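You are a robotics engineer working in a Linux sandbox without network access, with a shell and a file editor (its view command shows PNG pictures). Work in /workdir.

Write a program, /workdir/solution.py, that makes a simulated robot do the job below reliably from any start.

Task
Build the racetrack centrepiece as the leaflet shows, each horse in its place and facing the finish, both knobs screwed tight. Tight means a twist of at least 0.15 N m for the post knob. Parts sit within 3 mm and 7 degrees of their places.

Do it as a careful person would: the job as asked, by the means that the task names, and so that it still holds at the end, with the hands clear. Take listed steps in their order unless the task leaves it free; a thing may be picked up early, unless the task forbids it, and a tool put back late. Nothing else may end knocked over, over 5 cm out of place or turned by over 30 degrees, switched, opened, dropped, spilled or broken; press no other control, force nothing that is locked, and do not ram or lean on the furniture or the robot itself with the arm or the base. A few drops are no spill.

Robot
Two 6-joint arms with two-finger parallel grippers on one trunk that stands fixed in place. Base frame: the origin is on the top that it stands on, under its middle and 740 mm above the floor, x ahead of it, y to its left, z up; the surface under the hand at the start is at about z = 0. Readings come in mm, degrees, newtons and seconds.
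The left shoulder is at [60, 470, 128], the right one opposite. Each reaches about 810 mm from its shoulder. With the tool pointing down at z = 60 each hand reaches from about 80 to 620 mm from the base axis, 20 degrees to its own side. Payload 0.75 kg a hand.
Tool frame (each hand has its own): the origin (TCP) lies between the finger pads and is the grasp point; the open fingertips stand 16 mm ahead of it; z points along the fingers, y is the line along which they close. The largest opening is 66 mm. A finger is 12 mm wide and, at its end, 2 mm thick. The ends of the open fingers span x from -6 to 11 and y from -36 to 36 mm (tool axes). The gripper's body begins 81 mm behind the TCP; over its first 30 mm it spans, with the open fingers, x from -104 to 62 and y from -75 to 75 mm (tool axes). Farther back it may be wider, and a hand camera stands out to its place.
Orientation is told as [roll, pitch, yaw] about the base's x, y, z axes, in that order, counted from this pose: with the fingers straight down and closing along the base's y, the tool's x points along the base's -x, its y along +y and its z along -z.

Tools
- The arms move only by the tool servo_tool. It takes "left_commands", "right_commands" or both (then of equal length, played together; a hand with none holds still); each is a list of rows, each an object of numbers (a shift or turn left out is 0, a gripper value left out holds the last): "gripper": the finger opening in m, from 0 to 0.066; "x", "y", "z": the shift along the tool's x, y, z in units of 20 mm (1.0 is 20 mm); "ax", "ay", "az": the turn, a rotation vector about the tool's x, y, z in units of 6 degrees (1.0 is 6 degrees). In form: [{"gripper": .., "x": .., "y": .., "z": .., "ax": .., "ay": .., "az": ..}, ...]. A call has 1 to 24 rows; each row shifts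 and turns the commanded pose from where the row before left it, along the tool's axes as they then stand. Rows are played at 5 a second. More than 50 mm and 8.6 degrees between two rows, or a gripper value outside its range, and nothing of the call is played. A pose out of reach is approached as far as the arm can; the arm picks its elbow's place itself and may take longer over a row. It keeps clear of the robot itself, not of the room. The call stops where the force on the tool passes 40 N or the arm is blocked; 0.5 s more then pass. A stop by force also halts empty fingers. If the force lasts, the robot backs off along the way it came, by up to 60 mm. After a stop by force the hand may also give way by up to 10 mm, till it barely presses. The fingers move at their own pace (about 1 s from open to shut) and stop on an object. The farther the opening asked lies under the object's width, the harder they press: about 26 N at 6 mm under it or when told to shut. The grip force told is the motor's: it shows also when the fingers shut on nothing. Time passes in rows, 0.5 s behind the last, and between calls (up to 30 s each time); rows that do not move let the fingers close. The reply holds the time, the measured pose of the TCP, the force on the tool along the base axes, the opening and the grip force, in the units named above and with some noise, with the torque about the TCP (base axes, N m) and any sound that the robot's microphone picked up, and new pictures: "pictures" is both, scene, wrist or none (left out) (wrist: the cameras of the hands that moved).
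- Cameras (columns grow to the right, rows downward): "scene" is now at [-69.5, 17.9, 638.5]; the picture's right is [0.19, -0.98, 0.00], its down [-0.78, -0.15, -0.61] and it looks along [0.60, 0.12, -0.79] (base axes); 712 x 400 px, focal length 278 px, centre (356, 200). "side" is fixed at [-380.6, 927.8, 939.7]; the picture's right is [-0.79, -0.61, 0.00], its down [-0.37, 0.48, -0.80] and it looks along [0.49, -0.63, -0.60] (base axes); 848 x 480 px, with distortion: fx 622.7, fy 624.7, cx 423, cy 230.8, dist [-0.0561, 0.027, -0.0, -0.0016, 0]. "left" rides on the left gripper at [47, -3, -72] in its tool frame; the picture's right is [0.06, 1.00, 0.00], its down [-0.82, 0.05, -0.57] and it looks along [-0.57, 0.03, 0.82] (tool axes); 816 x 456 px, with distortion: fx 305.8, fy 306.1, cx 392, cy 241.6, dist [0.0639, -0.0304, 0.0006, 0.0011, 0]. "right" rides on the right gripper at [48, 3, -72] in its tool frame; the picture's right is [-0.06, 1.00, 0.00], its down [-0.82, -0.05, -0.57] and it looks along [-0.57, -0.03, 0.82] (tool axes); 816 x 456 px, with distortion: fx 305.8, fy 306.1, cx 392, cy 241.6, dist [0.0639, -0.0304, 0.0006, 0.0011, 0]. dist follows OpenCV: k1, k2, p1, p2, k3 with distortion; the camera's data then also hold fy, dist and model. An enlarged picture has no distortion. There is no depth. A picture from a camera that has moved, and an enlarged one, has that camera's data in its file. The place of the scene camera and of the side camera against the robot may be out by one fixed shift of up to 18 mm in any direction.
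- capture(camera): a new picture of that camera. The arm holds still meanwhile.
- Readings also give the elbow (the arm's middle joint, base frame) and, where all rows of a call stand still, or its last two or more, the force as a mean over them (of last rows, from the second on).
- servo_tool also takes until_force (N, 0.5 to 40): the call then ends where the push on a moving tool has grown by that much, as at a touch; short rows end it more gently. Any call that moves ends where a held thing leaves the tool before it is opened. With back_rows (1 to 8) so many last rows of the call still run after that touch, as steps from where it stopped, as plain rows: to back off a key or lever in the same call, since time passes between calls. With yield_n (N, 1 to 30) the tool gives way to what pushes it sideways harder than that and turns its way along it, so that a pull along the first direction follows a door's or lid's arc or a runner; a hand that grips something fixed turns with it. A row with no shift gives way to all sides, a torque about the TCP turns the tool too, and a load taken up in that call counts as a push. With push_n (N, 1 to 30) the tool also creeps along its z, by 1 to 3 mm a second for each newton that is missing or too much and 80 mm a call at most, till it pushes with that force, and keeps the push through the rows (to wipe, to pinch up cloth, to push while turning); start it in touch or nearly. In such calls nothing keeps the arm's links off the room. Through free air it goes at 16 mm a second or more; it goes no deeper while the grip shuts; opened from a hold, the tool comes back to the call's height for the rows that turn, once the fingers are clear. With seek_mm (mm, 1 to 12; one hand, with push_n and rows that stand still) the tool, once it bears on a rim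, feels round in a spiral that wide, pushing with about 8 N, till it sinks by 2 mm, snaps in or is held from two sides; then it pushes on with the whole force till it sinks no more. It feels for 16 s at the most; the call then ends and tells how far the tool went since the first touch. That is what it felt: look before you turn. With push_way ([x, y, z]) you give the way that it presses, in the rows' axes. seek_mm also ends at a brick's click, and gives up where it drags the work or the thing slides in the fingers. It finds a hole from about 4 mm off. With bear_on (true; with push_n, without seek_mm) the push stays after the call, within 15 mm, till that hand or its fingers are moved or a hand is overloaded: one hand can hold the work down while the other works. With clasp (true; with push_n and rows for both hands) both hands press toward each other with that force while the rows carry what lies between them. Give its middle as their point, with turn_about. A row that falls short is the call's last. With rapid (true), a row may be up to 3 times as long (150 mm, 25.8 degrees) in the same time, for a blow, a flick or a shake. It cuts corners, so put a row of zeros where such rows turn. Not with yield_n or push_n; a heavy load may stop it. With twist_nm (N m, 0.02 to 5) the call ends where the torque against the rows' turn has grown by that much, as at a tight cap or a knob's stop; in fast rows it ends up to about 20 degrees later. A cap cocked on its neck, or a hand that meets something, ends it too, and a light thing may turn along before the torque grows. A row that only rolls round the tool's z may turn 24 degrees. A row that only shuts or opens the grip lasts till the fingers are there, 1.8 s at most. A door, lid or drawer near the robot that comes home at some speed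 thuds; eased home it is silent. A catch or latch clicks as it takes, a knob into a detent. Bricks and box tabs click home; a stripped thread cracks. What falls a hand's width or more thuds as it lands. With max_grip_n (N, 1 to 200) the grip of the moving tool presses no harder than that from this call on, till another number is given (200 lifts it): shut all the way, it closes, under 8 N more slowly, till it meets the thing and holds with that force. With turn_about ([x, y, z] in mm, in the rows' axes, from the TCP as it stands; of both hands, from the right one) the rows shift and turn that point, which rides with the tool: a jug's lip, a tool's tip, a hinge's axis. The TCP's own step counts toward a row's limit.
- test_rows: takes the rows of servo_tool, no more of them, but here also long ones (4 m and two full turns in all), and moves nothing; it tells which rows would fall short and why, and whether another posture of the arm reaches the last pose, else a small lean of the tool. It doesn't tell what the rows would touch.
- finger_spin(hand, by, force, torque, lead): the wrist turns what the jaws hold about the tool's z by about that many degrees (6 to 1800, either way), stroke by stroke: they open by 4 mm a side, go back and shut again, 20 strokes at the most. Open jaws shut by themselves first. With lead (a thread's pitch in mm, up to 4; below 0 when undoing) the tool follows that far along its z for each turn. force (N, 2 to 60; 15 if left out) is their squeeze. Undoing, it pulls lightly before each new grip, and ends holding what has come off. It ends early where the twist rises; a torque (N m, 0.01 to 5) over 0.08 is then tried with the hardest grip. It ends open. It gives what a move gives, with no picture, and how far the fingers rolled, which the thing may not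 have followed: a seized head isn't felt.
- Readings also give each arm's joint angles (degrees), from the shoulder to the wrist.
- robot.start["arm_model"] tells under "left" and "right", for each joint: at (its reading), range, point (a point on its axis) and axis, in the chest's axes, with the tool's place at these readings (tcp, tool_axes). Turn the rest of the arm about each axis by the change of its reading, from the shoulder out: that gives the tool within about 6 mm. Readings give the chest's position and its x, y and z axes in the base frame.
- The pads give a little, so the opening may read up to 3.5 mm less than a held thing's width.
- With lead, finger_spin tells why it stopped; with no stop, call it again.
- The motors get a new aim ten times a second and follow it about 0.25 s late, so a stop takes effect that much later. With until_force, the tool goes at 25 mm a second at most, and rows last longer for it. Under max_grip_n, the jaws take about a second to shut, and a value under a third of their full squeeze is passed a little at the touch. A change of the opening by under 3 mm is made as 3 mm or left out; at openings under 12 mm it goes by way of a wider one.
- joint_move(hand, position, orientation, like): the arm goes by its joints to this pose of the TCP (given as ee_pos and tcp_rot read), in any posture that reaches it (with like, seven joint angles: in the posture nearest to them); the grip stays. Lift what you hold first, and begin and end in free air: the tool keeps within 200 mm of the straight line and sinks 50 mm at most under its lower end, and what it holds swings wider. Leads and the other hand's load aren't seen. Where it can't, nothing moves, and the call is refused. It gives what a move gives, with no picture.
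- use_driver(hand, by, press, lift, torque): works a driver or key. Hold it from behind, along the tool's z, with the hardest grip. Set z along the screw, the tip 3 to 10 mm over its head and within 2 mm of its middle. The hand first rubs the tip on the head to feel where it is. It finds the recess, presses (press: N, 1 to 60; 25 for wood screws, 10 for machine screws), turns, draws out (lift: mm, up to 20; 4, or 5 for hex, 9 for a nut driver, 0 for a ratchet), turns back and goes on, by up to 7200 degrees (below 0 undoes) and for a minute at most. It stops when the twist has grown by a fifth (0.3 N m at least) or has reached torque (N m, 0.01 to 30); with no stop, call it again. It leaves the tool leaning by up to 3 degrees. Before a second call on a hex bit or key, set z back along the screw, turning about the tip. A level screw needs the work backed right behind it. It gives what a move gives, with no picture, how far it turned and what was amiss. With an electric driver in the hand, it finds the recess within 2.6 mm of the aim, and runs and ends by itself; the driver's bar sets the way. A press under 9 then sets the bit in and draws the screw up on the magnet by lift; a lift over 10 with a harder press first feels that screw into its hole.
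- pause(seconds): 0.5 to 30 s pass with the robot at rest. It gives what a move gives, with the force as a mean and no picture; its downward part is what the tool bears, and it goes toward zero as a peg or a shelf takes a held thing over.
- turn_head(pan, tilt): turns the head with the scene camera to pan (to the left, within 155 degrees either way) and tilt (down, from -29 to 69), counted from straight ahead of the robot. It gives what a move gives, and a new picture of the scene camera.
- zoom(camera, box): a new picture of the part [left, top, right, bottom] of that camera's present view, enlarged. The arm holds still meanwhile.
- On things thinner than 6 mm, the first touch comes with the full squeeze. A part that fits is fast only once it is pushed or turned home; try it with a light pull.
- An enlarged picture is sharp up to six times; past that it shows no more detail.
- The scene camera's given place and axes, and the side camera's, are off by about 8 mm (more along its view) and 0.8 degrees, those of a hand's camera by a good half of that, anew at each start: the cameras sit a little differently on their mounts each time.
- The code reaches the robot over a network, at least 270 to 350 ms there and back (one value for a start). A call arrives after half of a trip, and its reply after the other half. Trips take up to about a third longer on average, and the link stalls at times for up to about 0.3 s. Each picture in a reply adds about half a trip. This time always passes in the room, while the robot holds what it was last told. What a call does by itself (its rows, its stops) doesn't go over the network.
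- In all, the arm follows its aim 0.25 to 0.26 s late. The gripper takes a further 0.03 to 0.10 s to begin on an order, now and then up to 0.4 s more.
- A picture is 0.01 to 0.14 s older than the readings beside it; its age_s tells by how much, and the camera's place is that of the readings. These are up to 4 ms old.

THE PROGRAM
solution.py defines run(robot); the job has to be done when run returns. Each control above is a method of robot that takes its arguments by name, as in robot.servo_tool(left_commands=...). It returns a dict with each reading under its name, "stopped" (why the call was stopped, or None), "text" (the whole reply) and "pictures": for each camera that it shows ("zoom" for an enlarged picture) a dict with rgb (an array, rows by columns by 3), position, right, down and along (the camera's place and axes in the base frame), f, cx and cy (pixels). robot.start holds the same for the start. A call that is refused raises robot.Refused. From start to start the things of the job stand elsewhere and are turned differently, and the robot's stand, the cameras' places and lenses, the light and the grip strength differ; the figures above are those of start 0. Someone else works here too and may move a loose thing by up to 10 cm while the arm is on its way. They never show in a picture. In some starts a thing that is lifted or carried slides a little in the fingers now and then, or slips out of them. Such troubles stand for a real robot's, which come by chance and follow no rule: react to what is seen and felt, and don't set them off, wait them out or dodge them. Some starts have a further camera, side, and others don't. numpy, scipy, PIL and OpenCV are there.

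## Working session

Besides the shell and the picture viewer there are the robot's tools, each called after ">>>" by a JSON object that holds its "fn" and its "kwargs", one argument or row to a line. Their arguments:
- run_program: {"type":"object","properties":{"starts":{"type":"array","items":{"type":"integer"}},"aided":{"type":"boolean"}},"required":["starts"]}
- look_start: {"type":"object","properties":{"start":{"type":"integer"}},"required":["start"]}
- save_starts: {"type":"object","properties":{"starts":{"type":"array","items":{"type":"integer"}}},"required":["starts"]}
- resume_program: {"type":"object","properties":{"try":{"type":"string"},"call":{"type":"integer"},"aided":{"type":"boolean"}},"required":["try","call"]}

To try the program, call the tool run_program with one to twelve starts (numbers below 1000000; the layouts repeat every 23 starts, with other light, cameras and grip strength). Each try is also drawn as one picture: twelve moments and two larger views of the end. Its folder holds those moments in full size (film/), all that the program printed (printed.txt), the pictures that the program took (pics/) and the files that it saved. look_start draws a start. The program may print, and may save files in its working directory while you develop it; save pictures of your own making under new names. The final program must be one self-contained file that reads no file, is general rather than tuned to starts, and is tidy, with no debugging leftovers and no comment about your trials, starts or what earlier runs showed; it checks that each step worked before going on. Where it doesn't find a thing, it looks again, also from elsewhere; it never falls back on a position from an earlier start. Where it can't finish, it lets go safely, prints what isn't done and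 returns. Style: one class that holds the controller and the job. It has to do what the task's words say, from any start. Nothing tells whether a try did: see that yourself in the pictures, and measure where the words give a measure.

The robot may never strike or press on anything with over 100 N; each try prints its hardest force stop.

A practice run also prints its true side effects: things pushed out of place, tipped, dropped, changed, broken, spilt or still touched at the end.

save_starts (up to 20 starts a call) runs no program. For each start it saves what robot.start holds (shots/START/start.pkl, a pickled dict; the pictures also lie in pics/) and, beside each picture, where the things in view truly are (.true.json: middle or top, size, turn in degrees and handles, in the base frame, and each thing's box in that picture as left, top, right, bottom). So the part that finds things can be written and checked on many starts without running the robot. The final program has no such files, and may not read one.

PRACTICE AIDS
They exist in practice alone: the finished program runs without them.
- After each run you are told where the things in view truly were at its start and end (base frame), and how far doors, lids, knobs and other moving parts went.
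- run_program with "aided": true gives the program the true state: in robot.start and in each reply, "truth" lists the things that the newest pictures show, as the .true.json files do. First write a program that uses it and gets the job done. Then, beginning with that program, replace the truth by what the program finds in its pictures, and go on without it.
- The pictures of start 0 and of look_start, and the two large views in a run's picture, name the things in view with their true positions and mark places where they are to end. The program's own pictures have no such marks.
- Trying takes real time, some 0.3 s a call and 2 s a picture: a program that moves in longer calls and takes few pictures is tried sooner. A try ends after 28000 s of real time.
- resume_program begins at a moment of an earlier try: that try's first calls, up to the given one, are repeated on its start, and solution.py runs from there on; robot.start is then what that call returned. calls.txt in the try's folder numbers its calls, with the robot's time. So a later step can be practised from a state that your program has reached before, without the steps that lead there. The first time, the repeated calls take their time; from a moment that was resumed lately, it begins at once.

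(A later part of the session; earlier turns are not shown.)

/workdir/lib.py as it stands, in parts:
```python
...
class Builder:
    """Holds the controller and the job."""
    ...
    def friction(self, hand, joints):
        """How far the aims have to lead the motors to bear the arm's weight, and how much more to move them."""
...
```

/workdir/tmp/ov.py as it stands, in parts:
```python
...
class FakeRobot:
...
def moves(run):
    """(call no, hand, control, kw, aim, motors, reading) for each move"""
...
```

>>> {"fn": "run_program", "kwargs": {
  "starts": [0,4,6,24,31],
  "aided": true
}}

```text
start 0: the program ran to its end; ended at 509 s after 212 calls; force stops 0; side effects: none; picture: runs/011_start0/film.png
truly, at the start (base frame, mm): track fence middle [202.0, 368.0, 30.0], turned -93.0 degrees; track fence middle [252.0, 365.0, 30.0], turned -93.0 degrees; track fence middle [302.0, 362.0, 30.0], turned -93.0 degrees; track fence middle [352.0, 359.0, 30.0], turned -93.0 degrees; red racehorse middle [397.0, -226.0, 38.0], turned -96.0 degrees; blue racehorse middle [298.0, -215.0, 38.0], turned -96.0 degrees; yellow racehorse middle [447.0, -232.0, 38.0], turned -96.0 degrees; purple racehorse middle [348.0, -221.0, 38.0], turned -96.0 degrees; finish post middle [233.0, 467.0, 73.0], turned -93.0 degrees; finish post middle [313.0, 462.0, 73.0], turned -93.0 degrees; finish banner middle [566.0, -274.0, 13.0], turned 85.0 degrees; rose bush middle [253.0, -305.0, 26.0], turned -115.0 degrees; rose bush middle [200.0, -360.0, 26.0], turned -3.0 degrees; podium middle [151.0, -272.0, 16.0], turned -160.0 degrees; gold trophy middle [654.0, 333.0, 21.0], turned 103.0 degrees; post knob middle [506.0, 542.0, 12.0], turned 87.0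 degrees
truly, at the end (base frame, mm): track fence middle [430.0, 30.0, 31.0], turned 68.0 degrees; track fence middle [513.0, 16.0, 24.0], turned 82.0 degrees; track fence middle [302.0, 362.0, 30.0], turned -93.0 degrees; track fence middle [425.0, 22.0, 25.0], turned -112.0 degrees; red racehorse middle [332.0, 2.0, 40.0], turned -93.0 degrees; blue racehorse middle [407.0, 92.0, 40.0], turned -94.0 degrees; yellow racehorse middle [303.0, 123.0, 40.0], turned -93.0 degrees; purple racehorse middle [377.0, 190.0, 40.0], turned -93.0 degrees; finish post middle [233.0, 467.0, 73.0], turned -93.0 degrees; finish post middle [313.0, 462.0, 73.0], turned -93.0 degrees; finish banner middle [566.0, -274.0, 13.0], turned 85.0 degrees; rose bush middle [252.0, -305.0, 26.0], turned -115.0 degrees; rose bush middle [200.0, -360.0, 26.0], turned -3.0 degrees; podium middle [151.0, -272.0, 16.0], turned -160.0 degrees; gold trophy middle [654.0, 333.0, 21.0], turned 103.0 degrees; post knob middle [506.0, 542.0, 12.0], turned 87.0 degrees
FAIL the fence is not in its place
steps 4 t 509.2

start 4: the program ran to its end; ended at 320 s after 178 calls; force stops 0; side effects: none; picture: runs/011_start4/film.png
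truly, at the start (base frame, mm): track fence middle [229.0, 304.0, 30.0], turned -89.0 degrees; track fence middle [279.0, 305.0, 30.0], turned -89.0 degrees; track fence middle [329.0, 306.0, 30.0], turned -89.0 degrees; track fence middle [379.0, 306.0, 30.0], turned -89.0 degrees; red racehorse middle [352.0, -277.0, 38.0], turned -89.0 degrees; blue racehorse middle [252.0, -280.0, 38.0], turned -89.0 degrees; yellow racehorse middle [402.0, -276.0, 38.0], turned -89.0 degrees; purple racehorse middle [302.0, -279.0, 38.0], turned -89.0 degrees; finish post middle [253.0, 405.0, 73.0], turned -89.0 degrees; finish post middle [333.0, 406.0, 73.0], turned -89.0 degrees; finish banner middle [536.0, -310.0, 13.0], turned 146.0 degrees; rose bush middle [180.0, -353.0, 26.0], turned 95.0 degrees; rose bush middle [542.0, -440.0, 26.0], turned 20.0 degrees; podium middle [313.0, -499.0, 16.0], turned 77.0 degrees; gold trophy middle [550.0, 304.0, 21.0], turned 4.0 degrees; post knob middle [469.0, 279.0, 12.0], turned -57.0 degrees
truly, at the end (base frame, mm): track fence middle [229.0, 304.0, 30.0], turned -89.0 degrees; track fence middle [279.0, 305.0, 30.0], turned -89.0 degrees; track fence middle [329.0, 306.0, 30.0], turned -89.0 degrees; track fence middle [379.0, 306.0, 30.0], turned -89.0 degrees; red racehorse middle [352.0, -277.0, 38.0], turned -89.0 degrees; blue racehorse middle [252.0, -280.0, 38.0], turned -89.0 degrees; yellow racehorse middle [402.0, -276.0, 38.0], turned -89.0 degrees; purple racehorse middle [342.0, 133.0, 40.0], turned -89.0 degrees; finish post middle [253.0, 405.0, 73.0], turned -89.0 degrees; finish post middle [333.0, 406.0, 73.0], turned -89.0 degrees; finish banner middle [536.0, -310.0, 13.0], turned 146.0 degrees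; rose bush middle [180.0, -353.0, 26.0], turned 95.0 degrees; rose bush middle [542.0, -440.0, 26.0], turned 20.0 degrees; podium middle [313.0, -499.0, 16.0], turned 77.0 degrees; gold trophy middle [550.0, 304.0, 21.0], turned 4.0 degrees; post knob middle [469.0, 279.0, 12.0], turned -57.0 degrees
FAIL the yellow horse is not in its place
steps 1 t 320.2

start 6: the program ran to its end; ended at 592 s after 237 calls; force stops 0; side effects: rt tub1 is still touched; picture: runs/011_start6/film.png
truly, at the start (base frame, mm): track fence middle [172.0, 322.0, 30.0], turned -125.0 degrees; track fence middle [213.0, 294.0, 30.0], turned -125.0 degrees; track fence middle [254.0, 265.0, 30.0], turned -125.0 degrees; track fence middle [295.0, 236.0, 30.0], turned -125.0 degrees; red racehorse middle [315.0, -324.0, 38.0], turned -92.0 degrees; blue racehorse middle [215.0, -320.0, 38.0], turned -92.0 degrees; yellow racehorse middle [365.0, -326.0, 38.0], turned -92.0 degrees; purple racehorse middle [265.0, -322.0, 38.0], turned -92.0 degrees; finish post middle [250.0, 390.0, 73.0], turned -125.0 degrees; finish post middle [315.0, 344.0, 73.0], turned -125.0 degrees; finish banner middle [578.0, -354.0, 13.0], turned 115.0 degrees; rose bush middle [97.0, -266.0, 26.0], turned 48.0 degrees; rose bush middle [437.0, -307.0, 26.0], turned 124.0 degrees; podium middle [467.0, -391.0, 16.0], turned 17.0 degrees; gold trophy middle [451.0, 443.0, 21.0], turned 110.0 degrees; post knob middle [537.0, 362.0, 12.0], turned 128.0 degrees
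truly, at the end (base frame, mm): track fence middle [394.0, -60.0, 32.0], turned 89.0 degrees; track fence middle [224.0, -56.0, 32.0], turned -91.0 degrees; track fence middle [397.0, 75.0, 32.0], turned -91.0 degrees; track fence middle [227.0, 78.0, 32.0], turned -91.0 degrees; red racehorse middle [291.0, -96.0, 40.0], turned -91.0 degrees; blue racehorse middle [363.0, -3.0, 40.0], turned -91.0 degrees; yellow racehorse middle [258.0, 25.0, 40.0], turned -91.0 degrees; purple racehorse middle [330.0, 93.0, 40.0], turned -91.0 degrees; finish post middle [253.0, 385.0, 73.0], turned -125.0 degrees; finish post middle [319.0, 340.0, 73.0], turned -125.0 degrees; finish banner middle [578.0, -354.0, 13.0], turned 115.0 degrees; rose bush middle [437.0, 66.0, 35.0], turned -99.0 degrees; rose bush middle [430.0, 63.0, 74.0], turned -30.0 degrees; podium middle [467.0, -391.0, 16.0], turned 17.0 degrees; gold trophy middle [451.0, 443.0, 21.0], turned 110.0 degrees; post knob middle [537.0, 362.0, 12.0], turned 128.0 degrees
FAIL the bush does not go in
steps 8 t 591.7

start 24: the program ran to its end; ended at 266 s after 109 calls; force stops 0; side effects: none; picture: runs/011_start24/film.png
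truly, at the start (base frame, mm): track fence middle [234.0, 364.0, 30.0], turned -91.0 degrees; track fence middle [284.0, 362.0, 30.0], turned -91.0 degrees; track fence middle [334.0, 361.0, 30.0], turned -91.0 degrees; track fence middle [384.0, 360.0, 30.0], turned -91.0 degrees; red racehorse middle [422.0, -205.0, 38.0], turned -93.0 degrees; blue racehorse middle [322.0, -199.0, 38.0], turned -93.0 degrees; yellow racehorse middle [472.0, -207.0, 38.0], turned -93.0 degrees; purple racehorse middle [372.0, -202.0, 38.0], turned -93.0 degrees; finish post middle [261.0, 463.0, 73.0], turned -91.0 degrees; finish post middle [341.0, 461.0, 73.0], turned -91.0 degrees; finish banner middle [615.0, -303.0, 13.0], turned -80.0 degrees; rose bush middle [595.0, -368.0, 13.0], turned -128.0 degrees; rose bush middle [115.0, -306.0, 26.0], turned -4.0 degrees; podium middle [223.0, -288.0, 16.0], turned -155.0 degrees; gold trophy middle [503.0, 529.0, 21.0], turned -90.0 degrees; post knob middle [333.0, 552.0, 12.0], turned 21.0 degrees
truly, at the end (base frame, mm): track fence middle [234.0, 364.0, 30.0], turned -91.0 degrees; track fence middle [284.0, 362.0, 30.0], turned -91.0 degrees; track fence middle [334.0, 361.0, 30.0], turned -91.0 degrees; track fence middle [384.0, 360.0, 30.0], turned -91.0 degrees; red racehorse middle [422.0, -205.0, 38.0], turned -93.0 degrees; blue racehorse middle [322.0, -199.0, 38.0], turned -93.0 degrees; yellow racehorse middle [472.0, -207.0, 38.0], turned -93.0 degrees; purple racehorse middle [372.0, -202.0, 38.0], turned -93.0 degrees; finish post middle [260.0, -42.0, 75.0], turned 177.0 degrees; finish post middle [430.0, -51.0, 75.0], turned -3.0 degrees; finish banner middle [349.0, -47.0, 153.0], turned 177.0 degrees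; rose bush middle [596.0, -368.0, 13.0], turned -130.0 degrees; rose bush middle [115.0, -306.0, 26.0], turned -4.0 degrees; podium middle [223.0, -288.0, 16.0], turned -155.0 degrees; gold trophy middle [503.0, 529.0, 21.0], turned -90.0 degrees; post knob middle [333.0, 552.0, 12.0], turned 21.0 degrees
FAIL the banner is not in its place
steps 2 t 260.6

start 31: the program ran to its end; ended at 246 s after 98 calls; force stops 0; side effects: rt post1 is still touched; picture: runs/011_start31/film.png
truly, at the start (base frame, mm): track fence middle [187.0, 357.0, 30.0], turned -95.0 degrees; track fence middle [237.0, 353.0, 30.0], turned -95.0 degrees; track fence middle [286.0, 349.0, 30.0], turned -95.0 degrees; track fence middle [336.0, 345.0, 30.0], turned -95.0 degrees; red racehorse middle [265.0, -225.0, 38.0], turned -86.0 degrees; blue racehorse middle [165.0, -233.0, 38.0], turned -86.0 degrees; yellow racehorse middle [315.0, -221.0, 38.0], turned -86.0 degrees; purple racehorse middle [215.0, -229.0, 38.0], turned -86.0 degrees; finish post middle [220.0, 454.0, 73.0], turned -95.0 degrees; finish post middle [299.0, 448.0, 73.0], turned -95.0 degrees; finish banner middle [511.0, -332.0, 13.0], turned 6.0 degrees; rose bush middle [548.0, -262.0, 26.0], turned 149.0 degrees; rose bush middle [138.0, -330.0, 26.0], turned 32.0 degrees; podium middle [464.0, -223.0, 16.0], turned -118.0 degrees; gold trophy middle [415.0, 321.0, 21.0], turned -156.0 degrees; post knob middle [203.0, 542.0, 12.0], turned -66.0 degrees
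truly, at the end (base frame, mm): track fence middle [187.0, 356.0, 30.0], turned -94.0 degrees; track fence middle [236.0, 353.0, 30.0], turned -94.0 degrees; track fence middle [286.0, 349.0, 30.0], turned -94.0 degrees; track fence middle [336.0, 345.0, 30.0], turned -94.0 degrees; red racehorse middle [265.0, -225.0, 38.0], turned -86.0 degrees; blue racehorse middle [165.0, -233.0, 38.0], turned -86.0 degrees; yellow racehorse middle [315.0, -221.0, 38.0], turned -86.0 degrees; purple racehorse middle [215.0, -229.0, 38.0], turned -86.0 degrees; finish post middle [335.0, -72.0, 75.0], turned 92.0 degrees; finish post middle [167.0, -81.0, 100.0], turned -178.0 degrees; finish banner middle [511.0, -332.0, 13.0], turned 6.0 degrees; rose bush middle [548.0, -262.0, 26.0], turned 149.0 degrees; rose bush middle [138.0, -330.0, 26.0], turned 32.0 degrees; podium middle [464.0, -223.0, 16.0], turned -118.0 degrees; gold trophy middle [415.0, 321.0, 21.0], turned -156.0 degrees; post knob middle [203.0, 542.0, 12.0], turned -66.0 degrees
FAIL the post does not go in
steps 1 t 246.1
```

```bash
cd /workdir; cut -c1-210 runs/011_start0/log.txt
```

```text
board [346.47 -69.01  19.89  -0.    -0.   -94.1 ] 15
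CHECKPOINT survey call 35 t 80.4
[]
PLAN purple horse right slant 4 cost 4.2 at [ 346.36 -225.54   17.22] to [334.17  -2.96  19.89] t 80.4
[35] pick
  look purple horse 0.90 1.00 [-0.27 -0.32  0.31  0.    0.   -0.18]
  settle [-1.04  1.37  0.39] 1.71
  grip 11.2 of 13
[39] put
  board [(128, 0.93), (203, 0.93)] [ 0.02 -0.01  0.    0.    0.   -0.02]
  error [(66, 0.71), (102, 0.77)] [-0.06 -0.05 -0.7  -0.   -0.08  0.07] [0.2  0.25 0.23 0.11 0.16 0.11]
  held [(46, 0.82), (27, 0.66)] [-0.6   0.08 -0.88  1.3   0.15 -0.49] [0.33 0.21 0.58 0.59 0.79 0.34]
  settle [-0.72  0.52 -0.21] 0.90
  dip [-0.17 -0.18  3.68] [1.8, 1.6, 1.2]
  sunk [-0.27 -0.27  0.24] [2.3, 4.0, 14.3]
  board [(144, 0.88), (202, 0.97)] [ 0.06 -0.    0.    0.    0.   -0.01]
  put [(63, 0.77), (60, 0.7)] [ 0.31  0.29 -0.11  0.57 -0.18  0.16]
  truth [332.0, 1.0, 40.0] -93.0 0 want [334.2  -2.7  40.4]
PLAN purple horse left slant 4 cost 0.1 at [334.25  -2.98  19.89] to [382.67 184.05  19.89] t 131.6
[48] pick
  look purple horse 0.87 1.00 [-0.11 -0.75 -0.1  -0.    0.    0.27]
  settle [ 0.11  1.15 -0.34] 1.15
  grip 11.2 of 13
[52] put
  board [(48, 0.63), (148, 0.98)] [-0.1   0.41  0.    0.    0.   -0.03]
  error [(96, 0.49), (59, 0.96)] [ 0.66 -0.24  0.02 -0.01 -0.06  0.11] [0.23 0.21 0.2  0.18 0.14 0.11]
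  held [(46, 0.88), (40, 0.65)] [ 0.52 -0.12  0.07 -1.57 -0.35  0.03] [0.29 0.21 0.44 0.64 0.67 0.37]
  settle [-0.09  1.76 -1.45] 1.76
  settle [ 0.43  2.17 -1.61] 2.21
  settle [-0.43  0.38 -2.58] 0.62
  dip [0.06 0.39 3.69] [2.0, -2.9, 2.8]
  sunk [-0.18  0.52  0.14] [1.3, -2.3, 4.2]
  board [(100, 0.58), (152, 0.98)] [-0.04  0.01  0.    0.    0.    0.01]
  put [(86, 0.84), (67, 0.66)] [-0.06 -0.14 -0.01 -0.07 -0.24 -0.06]
  truth [376.0, 190.0, 40.0] -93.0 0 want [382.6 184.7  40.4]
CHECKPOINT s1 call 62 t 162.2
PLAN yellow horse right slant 30 cost 1.6 at [ 445.45 -238.54   17.15] to [307.83 119.69  19.89] t 162.2
[63] pick
  look yellow horse 0.80 1.00 [-0.72 -0.06  0.11  0.    0.    0.1 ]
  settle [-0.4  -0.89 -0.69] 0.97
  grip 11.2 of 13
[67] put
  board [(133, 0.69), (122, 0.95), (88, 0.59)] [ 0.13  0.05  0.    0.    0.   -0.02]
  error [(63, 0.75), (91, 0.9), (19, 0.2)] [-0.67  0.47 -0.67 -0.01 -0.09 -0.03] [0.18 0.32 0.28 0.18 0.13 0.15]
  held [(61, 0.73), (30, 0.73)] [ 0.58 -0.04  0.2   0.19  1.1  -0.22] [0.28 0.18 0.52 0.48 0.61 0.37]
  settle [-0.61 -0.77 -3.4 ] 1.00
  settle [-0.51 -2.17 -0.91] 2.24
  settle [-0.82 -0.18 -0.78] 0.91
  dip [ 0.11 -0.55  2.99] [1.1, 0.8, 2.0]
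  sunk [ 0.09 -0.71  0.17] [1.6, 1.9, 5.2]
  board [(151, 0.7), (99, 0.93), (107, 0.6)] [0.06 0.01 0.   0.   0.   0.03]
  put [(74, 0.64), (55, 0.7)] [ 0.06  0.05  0.03 -0.02 -0.47  0.25]
  truth [303.0, 123.0, 40.0] -93.0 0 want [308.  120.   40.4]
CHECKPOINT s2 call 77 t 194.0
PLAN blue horse right slant 30 cost 2.5 at [ 297.43 -219.55   16.19] to [410.94  87.22  19.89] t 194.0
[77] pick
  look blue horse 0.85 1.00 [-1.3  -0.93  0.77  0.    0.   -0.06]
  settle [-0.55 -1.02 -0.31] 1.16
  grip 11.2 of 13
[81] put
  board [(108, 0.55), (94, 0.96), (110, 0.65), (50, 0.79)] [-0.19  0.01  0.    0.    0.   -0.04]
  error [(49, 0.49), (83, 0.95), (62, 0.55)] [-0.77  0.01 -0.87 -0.03  0.03 -0.02] [0.2  0.24 0.21 0.18 0.12 0.15]
  held [(58, 0.66), (48, 0.66)] [ 0.01  0.02 -1.94  0.2   0.54 -0.5 ] [0.27 0.19 0.41 0.49 0.57 0.37]
  settle [ 1.09 -0.62 -1.08] 1.29
  settle [-0.23 -0.77 -0.86] 0.82
  dip [ 0.04 -0.27  4.24] [1.7, 2.2, 2.8]
  sunk [ 0.32 -0.34  0.43] [1.8, 2.0, 6.0]
  board [(116, 0.59), (101, 0.97), (110, 0.66), (55, 0.8)] [ 0.   -0.02  0.    0.    0.    0.01]
  put [(81, 0.81), (63, 0.73)] [ 0.45  0.53  0.01  0.37 -0.31 -0.  ]
  truth [407.0, 92.0, 40.0] -93.0 0 want [410.8  87.5  40.4]
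CHECKPOINT s3 call 90 t 219.6
PLAN red horse right slant 4 cost 0.1 at [ 395.97 -232.12   17.35] to [334.01  -2.44  19.89] t 219.6
[90] pick
  look red horse 0.89 1.00 [ 0.89 -0.69  0.12  0.    0.   -0.02]
  settle [ 0.1   1.   -0.57] 1.01
  grip 11.2 of 13
[94] put
  board [(108, 0.93), (126, 0.92)] [-0.04 -0.1   0.    0.    0.   -0.  ]
  error [(63, 0.71), (66, 0.96)] [-0.08 -0.06 -0.71 -0.01 -0.09  0.05] [0.21 0.25 0.24 0.19 0.16 0.13]
  held [(54, 0.89), (35, 0.74)] [ 1.02  0.07  3.78  0.17  1.06 -0.37] [0.29 0.18 0.5  0.49 0.72 0.34]
  settle [-2.29 -0.32 -0.68] 2.36
  settle [-1.4  -0.37 -2.42] 1.52
  settle [ 0.5   0.15 -2.57] 0.53
  dip [ 0.31  0.47 10.39] [0.7, -0.2, 16.1]
STOP 101 servo_tool stopped in row 2 (right hand): it sank and bears again, or is held from two sides; the commanded pose is now the measured one
  SEEK [0.   0.38 0.8 ] [0.4, 2.3, 6.9] stopped in row 2 (right hand): it sank and bears again, or is held from two sides; the commanded pose is now the measured one
  sunk [0.   0.38 0.8 ] [0.4, 2.3, 6.9]
  board [(122, 0.86), (90, 0.97)] [ 0.1   0.04  0.    0.    0.   -0.03]
  put [(68, 0.87), (65, 0.8)] [-0.25  0.13  0.03  0.45 -0.21  0.17]
  truth [332.0, 2.0, 40.0] -93.0 0 want [334.   -2.3  40.4]
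CHECKPOINT s4 call 104 t 247.1
PLAN fence left slant 15 cost 1.6 at [361.71 355.23  16.95] to [438.59  27.91  19.89] t 247.1
[105] pick
  look fence 0.75 0.75 [ 1.76  0.61 -0.57  0.    0.   -0.12]
  settle [ 1.77 -2.63 -0.89] 3.17
  settle [ 1.5  -0.47 -2.9 ] 1.58
  settle [ 1.06 -1.35 -2.51] 1.72
  grip 9.0 of 10
[111] put
  board [(135, 0.54), (68, 0.96), (112, 0.69), (53, 0.71)] [ 0.04  0.02  0.    0.    0.   -0.04]
  error [(36, 0.31), (23, 0.97), (12, 0.42), (52, 0.63)] [-0.43 -0.16 -0.2  -0.    0.14  0.1 ] [0.21 0.29 0.3  0.18 0.16 0.16]
  held [(59, 0.71), (84, 0.65)] [ 0.91 -0.17 -2.   -1.2   0.1   0.27] [0.24 0.2  0.33 0.81 0.46 0.37]
  settle [ 1.59 -2.22 -2.54] 2.86
  settle [ 1.28 -1.21 -2.42] 1.93
  settle [ 0.63 -2.05 -4.19] 2.16
  dip [ 1.51 -2.91 10.48] [8.0, -8.4, 3.9]
STOP 118 servo_tool stopped in row 2 (left hand): it sank and bears again, or is held from two sides; the commanded pose is now the measured one
  SEEK [ 0.69 -7.5   2.07] [1.5, -0.6, 4.5] stopped in row 2 (left hand): it sank and bears again, or is held from two sides; the commanded pose is now the measured one
  sunk [ 1.64 -7.84  2.06] [3.7, -3.2, 5.2]
  board [(156, 0.36), (74, 0.97), (112, 0.69), (64, 0.77)] [-0.08 -0.02  0.    0.    0.    0.02]
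  put [(70, 0.17), (107, 0.09)] [ 0.42 -0.56 -1.    0.34  0.02  0.36]
  truth [431.0, 23.0, 25.0] -109.0 89 want [438.6  27.9  31.4]
TROUBLE the fence does not sit
PLAN fence left slant 15 cost 1.6 at [211.68 366.91  17.17] to [438.63  27.93  19.89] t 295.9
[122] pick
  look fence 0.74 1.00 [-0.2   0.53 -0.66  0.    0.    0.22]
  settle [ 1.75 -2.15  3.13] 2.77
  settle [ 2.06 -2.29  3.14] 3.07
  settle [ 1.4  -2.36  1.84] 2.75
  grip 9.0 of 10
[128] put
  board [(125, 0.44), (77, 0.97), (112, 0.7), (53, 0.73)] [ 0.02 -0.02  0.    0.    0.   -0.01]
  error [(108, 0.61), (55, 0.93), (98, 0.69)] [-0.38 -0.34 -0.2  -0.08 -0.04  0.03] [0.15 0.2  0.34 0.17 0.12 0.08]
  held [(81, 0.78), (111, 0.74)] [ 0.54 -0.15 -2.7  -0.5   3.1  -0.17] [0.23 0.17 0.36 0.8  0.35 0.24]
  settle [ 2.76 -3.15 17.76] 4.25
  settle [ 2.78 -2.76 16.77] 4.00
  settle [ 1.91 -3.19 15.03] 3.71
  dip [ 1.73 -2.11 18.62] [0.4, -1.2, 2.1]
STOP 136 servo_tool stopped in row 2 (left hand): it sank and bears again, or is held from two sides; the commanded pose is now the measured one
  SEEK [-4.17 -0.96  6.  ] [2.9, -4.3, 1.1] stopped in row 2 (left hand): it sank and bears again, or is held from two sides; the commanded pose is now the measured one
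  sunk [-2.56 -2.23  6.13] [4.7, -4.5, 2.5]
  PRESS [-0.42 -2.49  5.92] [-1.4, 1.5, 7.0]
  board [(136, 0.4), (74, 0.97), (112, 0.69), (64, 0.77)] [ 0.01  0.03  0.    0.    0.   -0.01]
  put [(109, 0.25), (106, 0.17)] [ 0.01  1.75 -1.15 -1.65  0.87 -0.12]
  truth [431.0, 22.0, 25.0] -109.0 90 want [438.6  27.9  31.4]
TROUBLE the fence does not sit
PLAN fence left slant 15 cost 1.6 at [261.56 363.19  17.06] to [438.64  27.92  19.89] t 345.2
[142] pick
  look fence 0.70 1.00 [ 0.54  0.73 -0.72  0.    0.    0.01]
  settle [-1.07 -0.11  0.23] 1.07
  grip 9.0 of 10
[147] put
  board [(134, 0.41), (68, 0.75), (112, 0.69), (53, 0.75)] [-0.03 -0.01  0.    0.    0.   -0.01]
  error [(76, 0.51), (46, 0.94), (96, 0.72)] [-0.43 -0.25 -0.21 -0.02 -0.02  0.07] [0.17 0.21 0.33 0.18 0.13 0.09]
  held [(79, 0.8), (81, 0.67)] [ 0.62 -0.44 -2.75  1.52 -3.1   0.41] [0.23 0.18 0.39 0.88 0.41 0.34]
  settle [ 0.22 -1.27  4.6 ] 1.33
  settle [1.09 0.01 3.27] 1.26
  settle [1.23 0.   3.08] 1.26
  dip [ 2.85 -2.03 14.5 ] [4.6, -3.2, 10.9]
STOP 155 servo_tool stopped in row 2 (left hand): it sank and bears again, or is held from two sides; the commanded pose is now the measured one
  SEEK [ -2.6  -13.64   5.64] [1.4, -0.8, 2.4] stopped in row 2 (left hand): it sank and bears again, or is held from two sides; the commanded pose is now the measured one
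  sunk [ -1.93 -16.45   3.56] [6.2, -7.0, 5.8]
  board [(152, 0.38), (74, 0.97), (112, 0.67), (64, 0.78)] [-0.03 -0.01  0.    0.    0.    0.01]
  put [(110, 0.19), (107, 0.11)] [ 0.72  0.29 -1.14 -0.29  0.53  0.06]
  truth [430.0, 30.0, 31.0] 68.0 76 want [438.6  27.9  31.4]
TROUBLE the fence does not sit
PLAN fence left slant 15 cost 1.6 at [311.53 359.44  17.06] to [438.61  27.9   19.89] t 395.9
[159] pick
  look fence 0.73 1.00 [ 0.81  0.63 -0.78  0.    0.    0.15]
TROUBLE the fingers landed on the fence
PLAN fence left slant 15 cost 1.3 at [-30.2  308.59  11.04] to [438.61  27.9   19.89] t 412.7
[174] pick
  look fence 0.49 0.71 [ 2.12  6.97 -0.6   0.    0.    0.27]
  search [(np.float64(0.56), array([ 4.,  7., -1.,  0.,  0.,  0.])), (np.float64(0.38), array([-27.,  -3.,   0.,   0.,   0.,   0.]))]
  settle [ 1.77 -2.73  0.59] 3.26
  settle [ 1.87 -3.03  0.79] 3.56
  settle [ 1.4  -2.93  1.67] 3.25
  grip 0.0 of 10
TROUBLE the fence was missed
PLAN fence right slant 30 cost 1.5 at [502.53   2.19  11.23] to [438.61  27.9   19.89] t 436.9
[182] pick
  look fence 0.56 0.81 [ 0.01  4.66  0.12  0.    0.   -0.04]
TROUBLE the fingers landed on the fence
PLAN fence left slant 15 cost 1.6 at [311.49 359.4   16.95] to [438.61  27.9   19.89] t 450.9
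[186] pick
  look fence 0.74 1.00 [ 1.04  0.6  -0.58  0.    0.    0.03]
TROUBLE the fingers landed on the fence
PLAN fence left slant 15 cost 1.4 at [-29.1  323.64  10.94] to [438.61  27.9   19.89] t 468.4
[200] pick
  look fence 0.41 0.72 [0.98 7.07 0.48 0.   0.   0.24]
  search [(np.float64(0.69), array([-6., 15.,  1.,  0.,  0.,  0.])), (np.float64(0.38), array([-52.,  -3.,  23., 180.,   0.,   0.]))]
PLAN fence left slant 15 cost 1.4 at [-44.69 318.37  11.5 ] to [438.61  27.9   19.89] t 481.7
[201] pick
  look fence 0.44 0.72 [ 1.72  2.41 -0.12  0.    0.    0.01]
  search [(np.float64(0.75), array([ 3., 13., -0.,  0.,  0., -0.])), (np.float64(0.46), array([-25., -14.,  -1.,   0.,   0.,   0.]))]
  settle [ 1.64 -1.99 -0.24] 2.58
  settle [ 1.55 -1.98 -0.73] 2.51
  settle [ 1.24 -2.38 -0.09] 2.68
  grip 0.0 of 10
TROUBLE the fence was missed
PLAN fence right slant 30 cost 1.5 at [502.45   2.37  11.37] to [438.61  27.9   19.89] t 495.1
[209] pick
  look fence 0.56 0.79 [ 0.33 -4.22  0.55  0.    0.    0.13]
TROUBLE the fingers landed on the fence
FAIL the fence is not in its place
real 592 cpu 45
```

```bash
cd /workdir; cat > tmp/l6.py <<'E'
import sys; sys.path.insert(0,'tmp')
from ov import *
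B=Builder(FakeRobot(0)); run=sys.argv[1]; H=sys.argv[2]; a,z=int(sys.argv[3]),int(sys.argv[4]); prev=None
f=lambda v,p='%5.2f':' '.join(p%x for x in v)
for n,h,c,kw,aim,mot,r in moves(run):
    if h!=H: continue
    w,d=B.friction(h,mot); rel=(aim-mot-w)/d
    if a<=n<=z: print('%3d %s %2d'%(n,c[:2],len(kw.get(h+'_commands',[]))),'q',f(mot,'%4.0f'),'| rel',f(rel,'%5.1f'),'| dM',f(mot-prev if prev is not None else mot*0,'%6.1f'),'| F',f(r[h+'_force'],'%5.1f'),'g%.0f'%r[h+'_gripper_width'])
    prev=mot
E
python3 tmp/l6.py runs/011_start0 left 0 130
```

```text
  1 se  9 q   -0  -23   98    1   93   -0 | rel   0.4   0.0   2.0  -1.7  -2.1   0.8 | dM   -0.0   -0.0    0.0    0.0    0.0   -0.0 | F   4.6  -0.9   4.0 g66
  2 jo  0 q   -0  -22   99    0   93    0 | rel   1.0   1.3   0.8  -0.4  -0.4  -0.1 | dM    0.1    0.4    0.4   -0.5   -0.1    0.4 | F   0.4   1.3   3.5 g66
  8 se 14 q   54   13   73    0   94    0 | rel   1.9   1.1  -1.5  -0.4   0.3   0.5 | dM   54.4   34.9  -25.5    0.0    1.1    0.1 | F  -4.4   7.4  -3.1 g66
  9 se 11 q   54    9   96    5   58  -50 | rel   0.8  -1.2   1.0  -0.5  -0.8   0.8 | dM   -0.1   -3.8   22.8    4.5  -36.2  -50.3 | F   4.4  -6.2   1.1 g66
 10 se 12 q   51   21   84   25   62 -126 | rel  -0.9   0.9  -0.6   0.5  -0.5  -0.6 | dM   -2.7   11.9  -11.8   20.9    4.2  -75.7 | F  -5.0   5.9  -1.1 g66
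 11 se 17 q   39   28   71   29   89  -33 | rel  -0.4   1.2  -2.2   1.1   1.7   2.2 | dM  -12.1    7.0  -13.1    3.5   26.7   92.5 | F  -7.0   6.3  -1.8 g66
 12 se 10 q   51   -1  102    4   82   18 | rel   1.2  -1.2   1.4  -0.8  -2.3   2.0 | dM   12.0  -28.5   31.1  -24.6   -7.1   51.7 | F   3.8  -5.0   1.2 g66
 13 se 10 q   69   27   74  -21   83   73 | rel   0.2   1.0  -1.3  -1.8   0.7  -0.1 | dM   18.1   27.4  -27.9  -25.2    1.3   55.0 | F  -2.3   8.0  -2.4 g66
 14 se 14 q   59   16   91  -12   50  132 | rel  -0.8  -1.2   1.2  -0.2  -0.8   2.1 | dM  -10.5  -10.4   16.2    8.9  -33.3   58.3 | F   4.2  -6.9   0.8 g66
 15 se 19 q   54   -9  111    4   56   -1 | rel  -0.8  -1.1   1.0   0.5   0.5  -0.9 | dM   -4.6  -25.0   20.5   16.4    6.1 -132.8 | F   3.6  -5.0   0.7 g66
 16 se 12 q    0  -22  100    4   96   -1 | rel  -1.7  -1.0  -1.8   0.4   1.6  -0.5 | dM  -54.2  -13.7  -11.3   -0.4   40.0    0.1 | F   0.9  -0.8  -3.6 g66
 49 se 18 q   56   37   57    6   86  -37 | rel   1.0   1.3  -3.1   1.7   1.7  -0.6 | dM   56.0   59.4  -43.2    2.5   -9.8  -35.8 | F  -7.1   8.7  -2.2 g37
 50 se  8 q   56   40   62    7   78  -36 | rel   1.3   1.2  -0.2   1.2   0.4   1.0 | dM    0.2    2.6    5.8    0.2   -8.4    0.4 | F   1.0  -1.8   2.0 g37
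 51 se  1 q   56   40   62    7   78  -36 | rel   1.2   1.1  -0.1   0.8   0.2   0.9 | dM    0.0    0.1   -0.1    0.1    0.0    0.0 | F   0.8  -0.6   3.9 g11
 52 se  3 q   56   39   60    6   82  -36 | rel  -0.1  -1.1  -1.8   0.4   1.6  -0.4 | dM    0.0   -0.7   -2.8   -0.4    3.8    0.4 | F  -0.3   0.5  -4.5 g11
 53 se 10 q   37   16   97    8   68  -57 | rel  -1.4   1.2   0.6   1.8  -1.0  -2.0 | dM  -19.1  -22.6   37.3    1.4  -14.0  -20.7 | F   1.1  -1.5   2.9 g11
 55 se  4 q   37   18   96    9   68  -58 | rel   0.4   1.0  -1.9   0.4   2.0   0.2 | dM   -0.6    1.7   -0.7    0.9    0.5   -1.0 | F  -5.8   3.3  -1.1 g11
 56 se  3 q   37   18   96    8   68  -58 | rel   2.1   1.1  -1.4  -0.4  -0.2   1.9 | dM    0.0    0.1   -0.1   -0.2    0.0    0.1 | F  -4.2   2.9  -0.2 g11
 57 se  3 q   37   18   96    9   68  -57 | rel   1.3   0.9  -1.0   0.5  -1.4   0.8 | dM    0.1    0.2   -0.1    0.2   -0.0    0.2 | F  -4.7   3.9   0.7 g11
 58 se  7 q   37   19   97    9   66  -58 | rel  -0.2   1.0   0.7   0.4  -0.5  -0.6 | dM    0.0    0.6    0.9   -0.1   -1.7   -0.2 | F   2.0  -2.9   2.8 g11
 59 se  3 q   37   19   97    8   66  -58 | rel  -0.3   1.2   0.7   0.3  -0.7  -1.2 | dM    0.0    0.1    0.5   -0.1   -0.8   -0.0 | F   1.3  -2.3   4.2 g11
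 60 se  1 q   37   19   97    9   66  -58 | rel   0.0   1.1   0.4   0.1  -0.6  -0.8 | dM   -0.0    0.1    0.1    0.0   -0.0   -0.1 | F   1.4  -1.6   1.7 g33
 61 se  7 q   36   15   93    8   75  -57 | rel   0.3  -0.9  -1.5  -0.9   1.7  -0.3 | dM   -0.7   -4.1   -4.9   -0.3    9.0    0.5 | F  -1.1   0.4  -4.4 g33
 63 se 15 q   -3  -22  100    4   96   -1 | rel  -1.6  -1.1   0.9  -0.6   1.4   0.4 | dM  -38.7  -37.7    7.1   -4.0   21.4   56.2 | F   4.8  -0.5   2.5 g33
106 se 16 q   10   -3  119   21   66  -91 | rel  -0.6   0.2   2.4   1.3  -1.3  -0.7 | dM   12.5   19.4   19.7   16.8  -29.9  -90.1 | F   1.2  -0.4   3.0 g33
107 se  8 q   13    3  124   23   56  -93 | rel  -0.2   0.1   2.7  -0.1  -2.6   0.7 | dM    2.8    6.2    4.4    2.4  -10.5   -1.5 | F   1.6   0.2   2.9 g33
108 se  3 q   13    3  124   23   55  -92 | rel  -1.5  -1.8   2.1  -0.3  -1.4   1.1 | dM   -0.1    0.1    0.3   -0.4   -0.4    0.3 | F   5.8  -0.7  -1.0 g33
109 se  3 q   13    3  124   23   55  -92 | rel  -1.2  -2.0   2.2  -0.1   0.1   1.3 | dM   -0.0    0.0   -0.1    0.4    0.3    0.0 | F   4.4  -2.0  -2.5 g33
110 se  1 q   13    3  124   23   55  -92 | rel  -1.2  -2.0   2.2  -0.1  -0.1   1.7 | dM    0.0    0.0   -0.0   -0.0    0.0   -0.1 | F   3.8  -1.8   0.0 g9
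111 se  6 q   13    1  122   22   60  -90 | rel  -0.0  -2.0  -0.2  -1.2   1.1   1.0 | dM    0.0   -2.7   -1.9   -1.3    4.3    2.0 | F   1.4   1.4  -3.0 g9
112 se 19 q   44   47   47   16   80  -50 | rel   1.0   0.5   1.1  -0.4  -3.6   1.5 | dM   31.8   46.3  -75.1   -6.1   19.8   40.2 | F  -7.7   9.2  -0.9 g9
114 se  4 q   44   49   45   17   80  -50 | rel  -1.0   0.1   3.2   0.7  -4.3  -0.4 | dM   -0.2    2.1   -1.9    0.8    0.6   -0.2 | F  -9.0   8.5  -0.9 g9
115 se  3 q   44   49   45   17   80  -51 | rel   0.2  -1.8   4.7  -1.3  -4.7   1.8 | dM   -0.0   -0.1    0.2   -0.0    0.1   -0.1 | F  10.5  -9.5   0.2 g9
116 se  3 q   44   49   46   17   79  -50 | rel  -0.3  -1.6   3.9  -0.7  -3.2   0.8 | dM    0.0   -0.2    0.7    0.1   -0.7    0.1 | F  10.6  -9.7   0.3 g9
117 se  4 q   44   49   46   17   79  -51 | rel   0.3  -1.3   5.8  -2.4  -6.4   0.4 | dM   -0.0   -0.1    0.4    0.2   -0.7   -0.7 | F   8.0  -8.4   3.9 g9
118 se  2 q   45   47   51   17   73  -52 | rel   0.0   1.2   0.8   0.0   0.2   0.0 | dM    0.5   -1.5    4.8    0.1   -5.9   -1.2 | F   1.5  -0.6   4.5 g6
119 se  3 q   45   47   51   17   72  -53 | rel   0.2   1.2   0.6  -0.2   0.5  -0.4 | dM   -0.0   -0.2    0.4    0.0   -0.7   -0.2 | F   3.7  -3.2   5.2 g6
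120 se  1 q   45   47   51   17   72  -53 | rel   0.2   1.2   0.7  -0.2   0.5  -0.4 | dM    0.0    0.0   -0.0   -0.0   -0.0    0.0 | F   3.4  -3.9   0.6 g30
121 se  7 q   43   41   50   17   78  -52 | rel  -0.8  -0.3   0.9  -0.8   0.6  -0.2 | dM   -1.2   -5.9   -1.6   -0.2    6.0    0.4 | F   0.8  -1.9  -2.8 g30
123 se 15 q   43  -24  139   -7   77  -46 | rel   0.6   0.8   0.6  -1.6   4.0   0.6 | dM   -0.5  -65.1   88.9  -24.3   -1.4    6.0 | F   4.9  -3.0  -1.5 g34
124 se  9 q   40  -19  147   -9   64  -46 | rel  -0.9   3.4   0.6  -1.4   1.6   0.9 | dM   -3.0    4.8    7.9   -1.8  -12.8    0.3 | F   1.0  -0.7   3.3 g34
125 se  3 q   40  -19  147   -9   64  -46 | rel  -0.1   3.4  -1.4  -1.1   3.8  -0.6 | dM    0.0    0.0   -0.0   -0.1   -0.1    0.1 | F  -2.8   2.8  -0.6 g34
126 se  3 q   40  -19  147   -9   64  -46 | rel  -0.7   2.7  -1.4  -0.2   4.1  -1.9 | dM    0.1    0.4    0.0    0.0   -0.1    0.1 | F  -3.6   2.9   0.2 g34
127 se  1 q   40  -19  147   -9   64  -46 | rel   0.4   2.7  -1.4  -1.0   4.0  -0.4 | dM   -0.2    0.0   -0.0    0.2    0.0   -0.3 | F  -3.4   2.4  -1.1 g9
128 se  3 q   40  -22  144   -8   70  -48 | rel   1.5   0.8  -2.0  -1.5   5.3   0.5 | dM   -0.0   -3.6   -2.4    1.0    5.6   -1.7 | F   0.5  -0.3  -4.6 g9
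129 se 24 q   44   35   51   12   85  103 | rel   3.8  10.4 -11.8  15.7 -21.0 122.7 | dM    4.2   57.0  -93.2   19.4   15.3  151.2 | F  -6.1   7.4  -2.9 g9
130 se  6 q   44   45   46   15   81  130 | rel   0.8   2.0  -0.7   0.2  -1.3   1.2 | dM    0.5   10.4   -4.6    3.4   -4.2   26.7 | F  -7.4   8.2  -0.7 g9
```

```bash
cd /workdir; cut -c1-170 runs/011_start4/log.txt | tail -n +30 | head -60
```

```text
  look yellow horse 0.77 1.00 [-0.69 -1.85  0.44  0.    0.    0.1 ]
TROUBLE the fingers landed on the yellow horse
PLAN yellow horse right slant 8 cost 0.3 at [ 405.33 -276.69   16.92] to [275.12  60.74  20.11] t 171.6
[77] pick
  look yellow horse 0.75 1.00 [-0.69 -1.82  0.47  0.    0.    0.15]
TROUBLE the fingers landed on the yellow horse
PLAN yellow horse right slant 8 cost 0.3 at [ 405.31 -276.73   16.94] to [275.12  60.74  20.11] t 190.5
[91] pick
  look yellow horse 0.73 1.00 [-0.77 -1.64  0.36  0.    0.    0.23]
TROUBLE the fingers landed on the yellow horse
PLAN yellow horse right slant 8 cost 0.3 at [ 405.31 -276.71   16.94] to [275.12  60.74  20.11] t 209.5
[105] pick
  look yellow horse 0.72 1.00 [-1.26 -1.59  0.35  0.    0.    0.45]
TROUBLE the fingers landed on the yellow horse
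PLAN yellow horse right slant 8 cost 0.3 at [ 405.31 -276.71   16.94] to [275.12  60.74  20.11] t 228.7
[119] pick
  look yellow horse 0.73 1.00 [-0.99 -1.73  0.31  0.    0.    0.35]
TROUBLE the fingers landed on the yellow horse
PLAN yellow horse right slant 8 cost 0.3 at [ 405.31 -276.71   16.94] to [275.12  60.74  20.11] t 247.8
[133] pick
  look yellow horse 0.75 1.00 [-0.74 -1.71  0.34  0.    0.    0.21]
TROUBLE the fingers landed on the yellow horse
PLAN yellow horse right slant 8 cost 0.3 at [ 405.31 -276.72   16.93] to [275.12  60.74  20.11] t 266.8
[147] pick
  look yellow horse 0.77 1.00 [-0.91 -1.4   0.34  0.    0.    0.14]
TROUBLE the fingers landed on the yellow horse
PLAN yellow horse right slant 8 cost 0.3 at [ 405.52 -276.83   16.69] to [275.12  60.74  20.11] t 286.1
[161] pick
  look yellow horse 0.73 1.00 [-1.07 -1.81  0.39  0.    0.    0.1 ]
TROUBLE the fingers landed on the yellow horse
PLAN yellow horse right slant 8 cost 0.3 at [ 405.51 -276.84   16.7 ] to [275.12  60.74  20.11] t 305.1
[175] pick
  look yellow horse 0.75 1.00 [-1.06 -1.73  0.43  0.    0.    0.16]
TROUBLE the fingers landed on the yellow horse
FAIL the yellow horse is not in its place
real 329 cpu 34
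```

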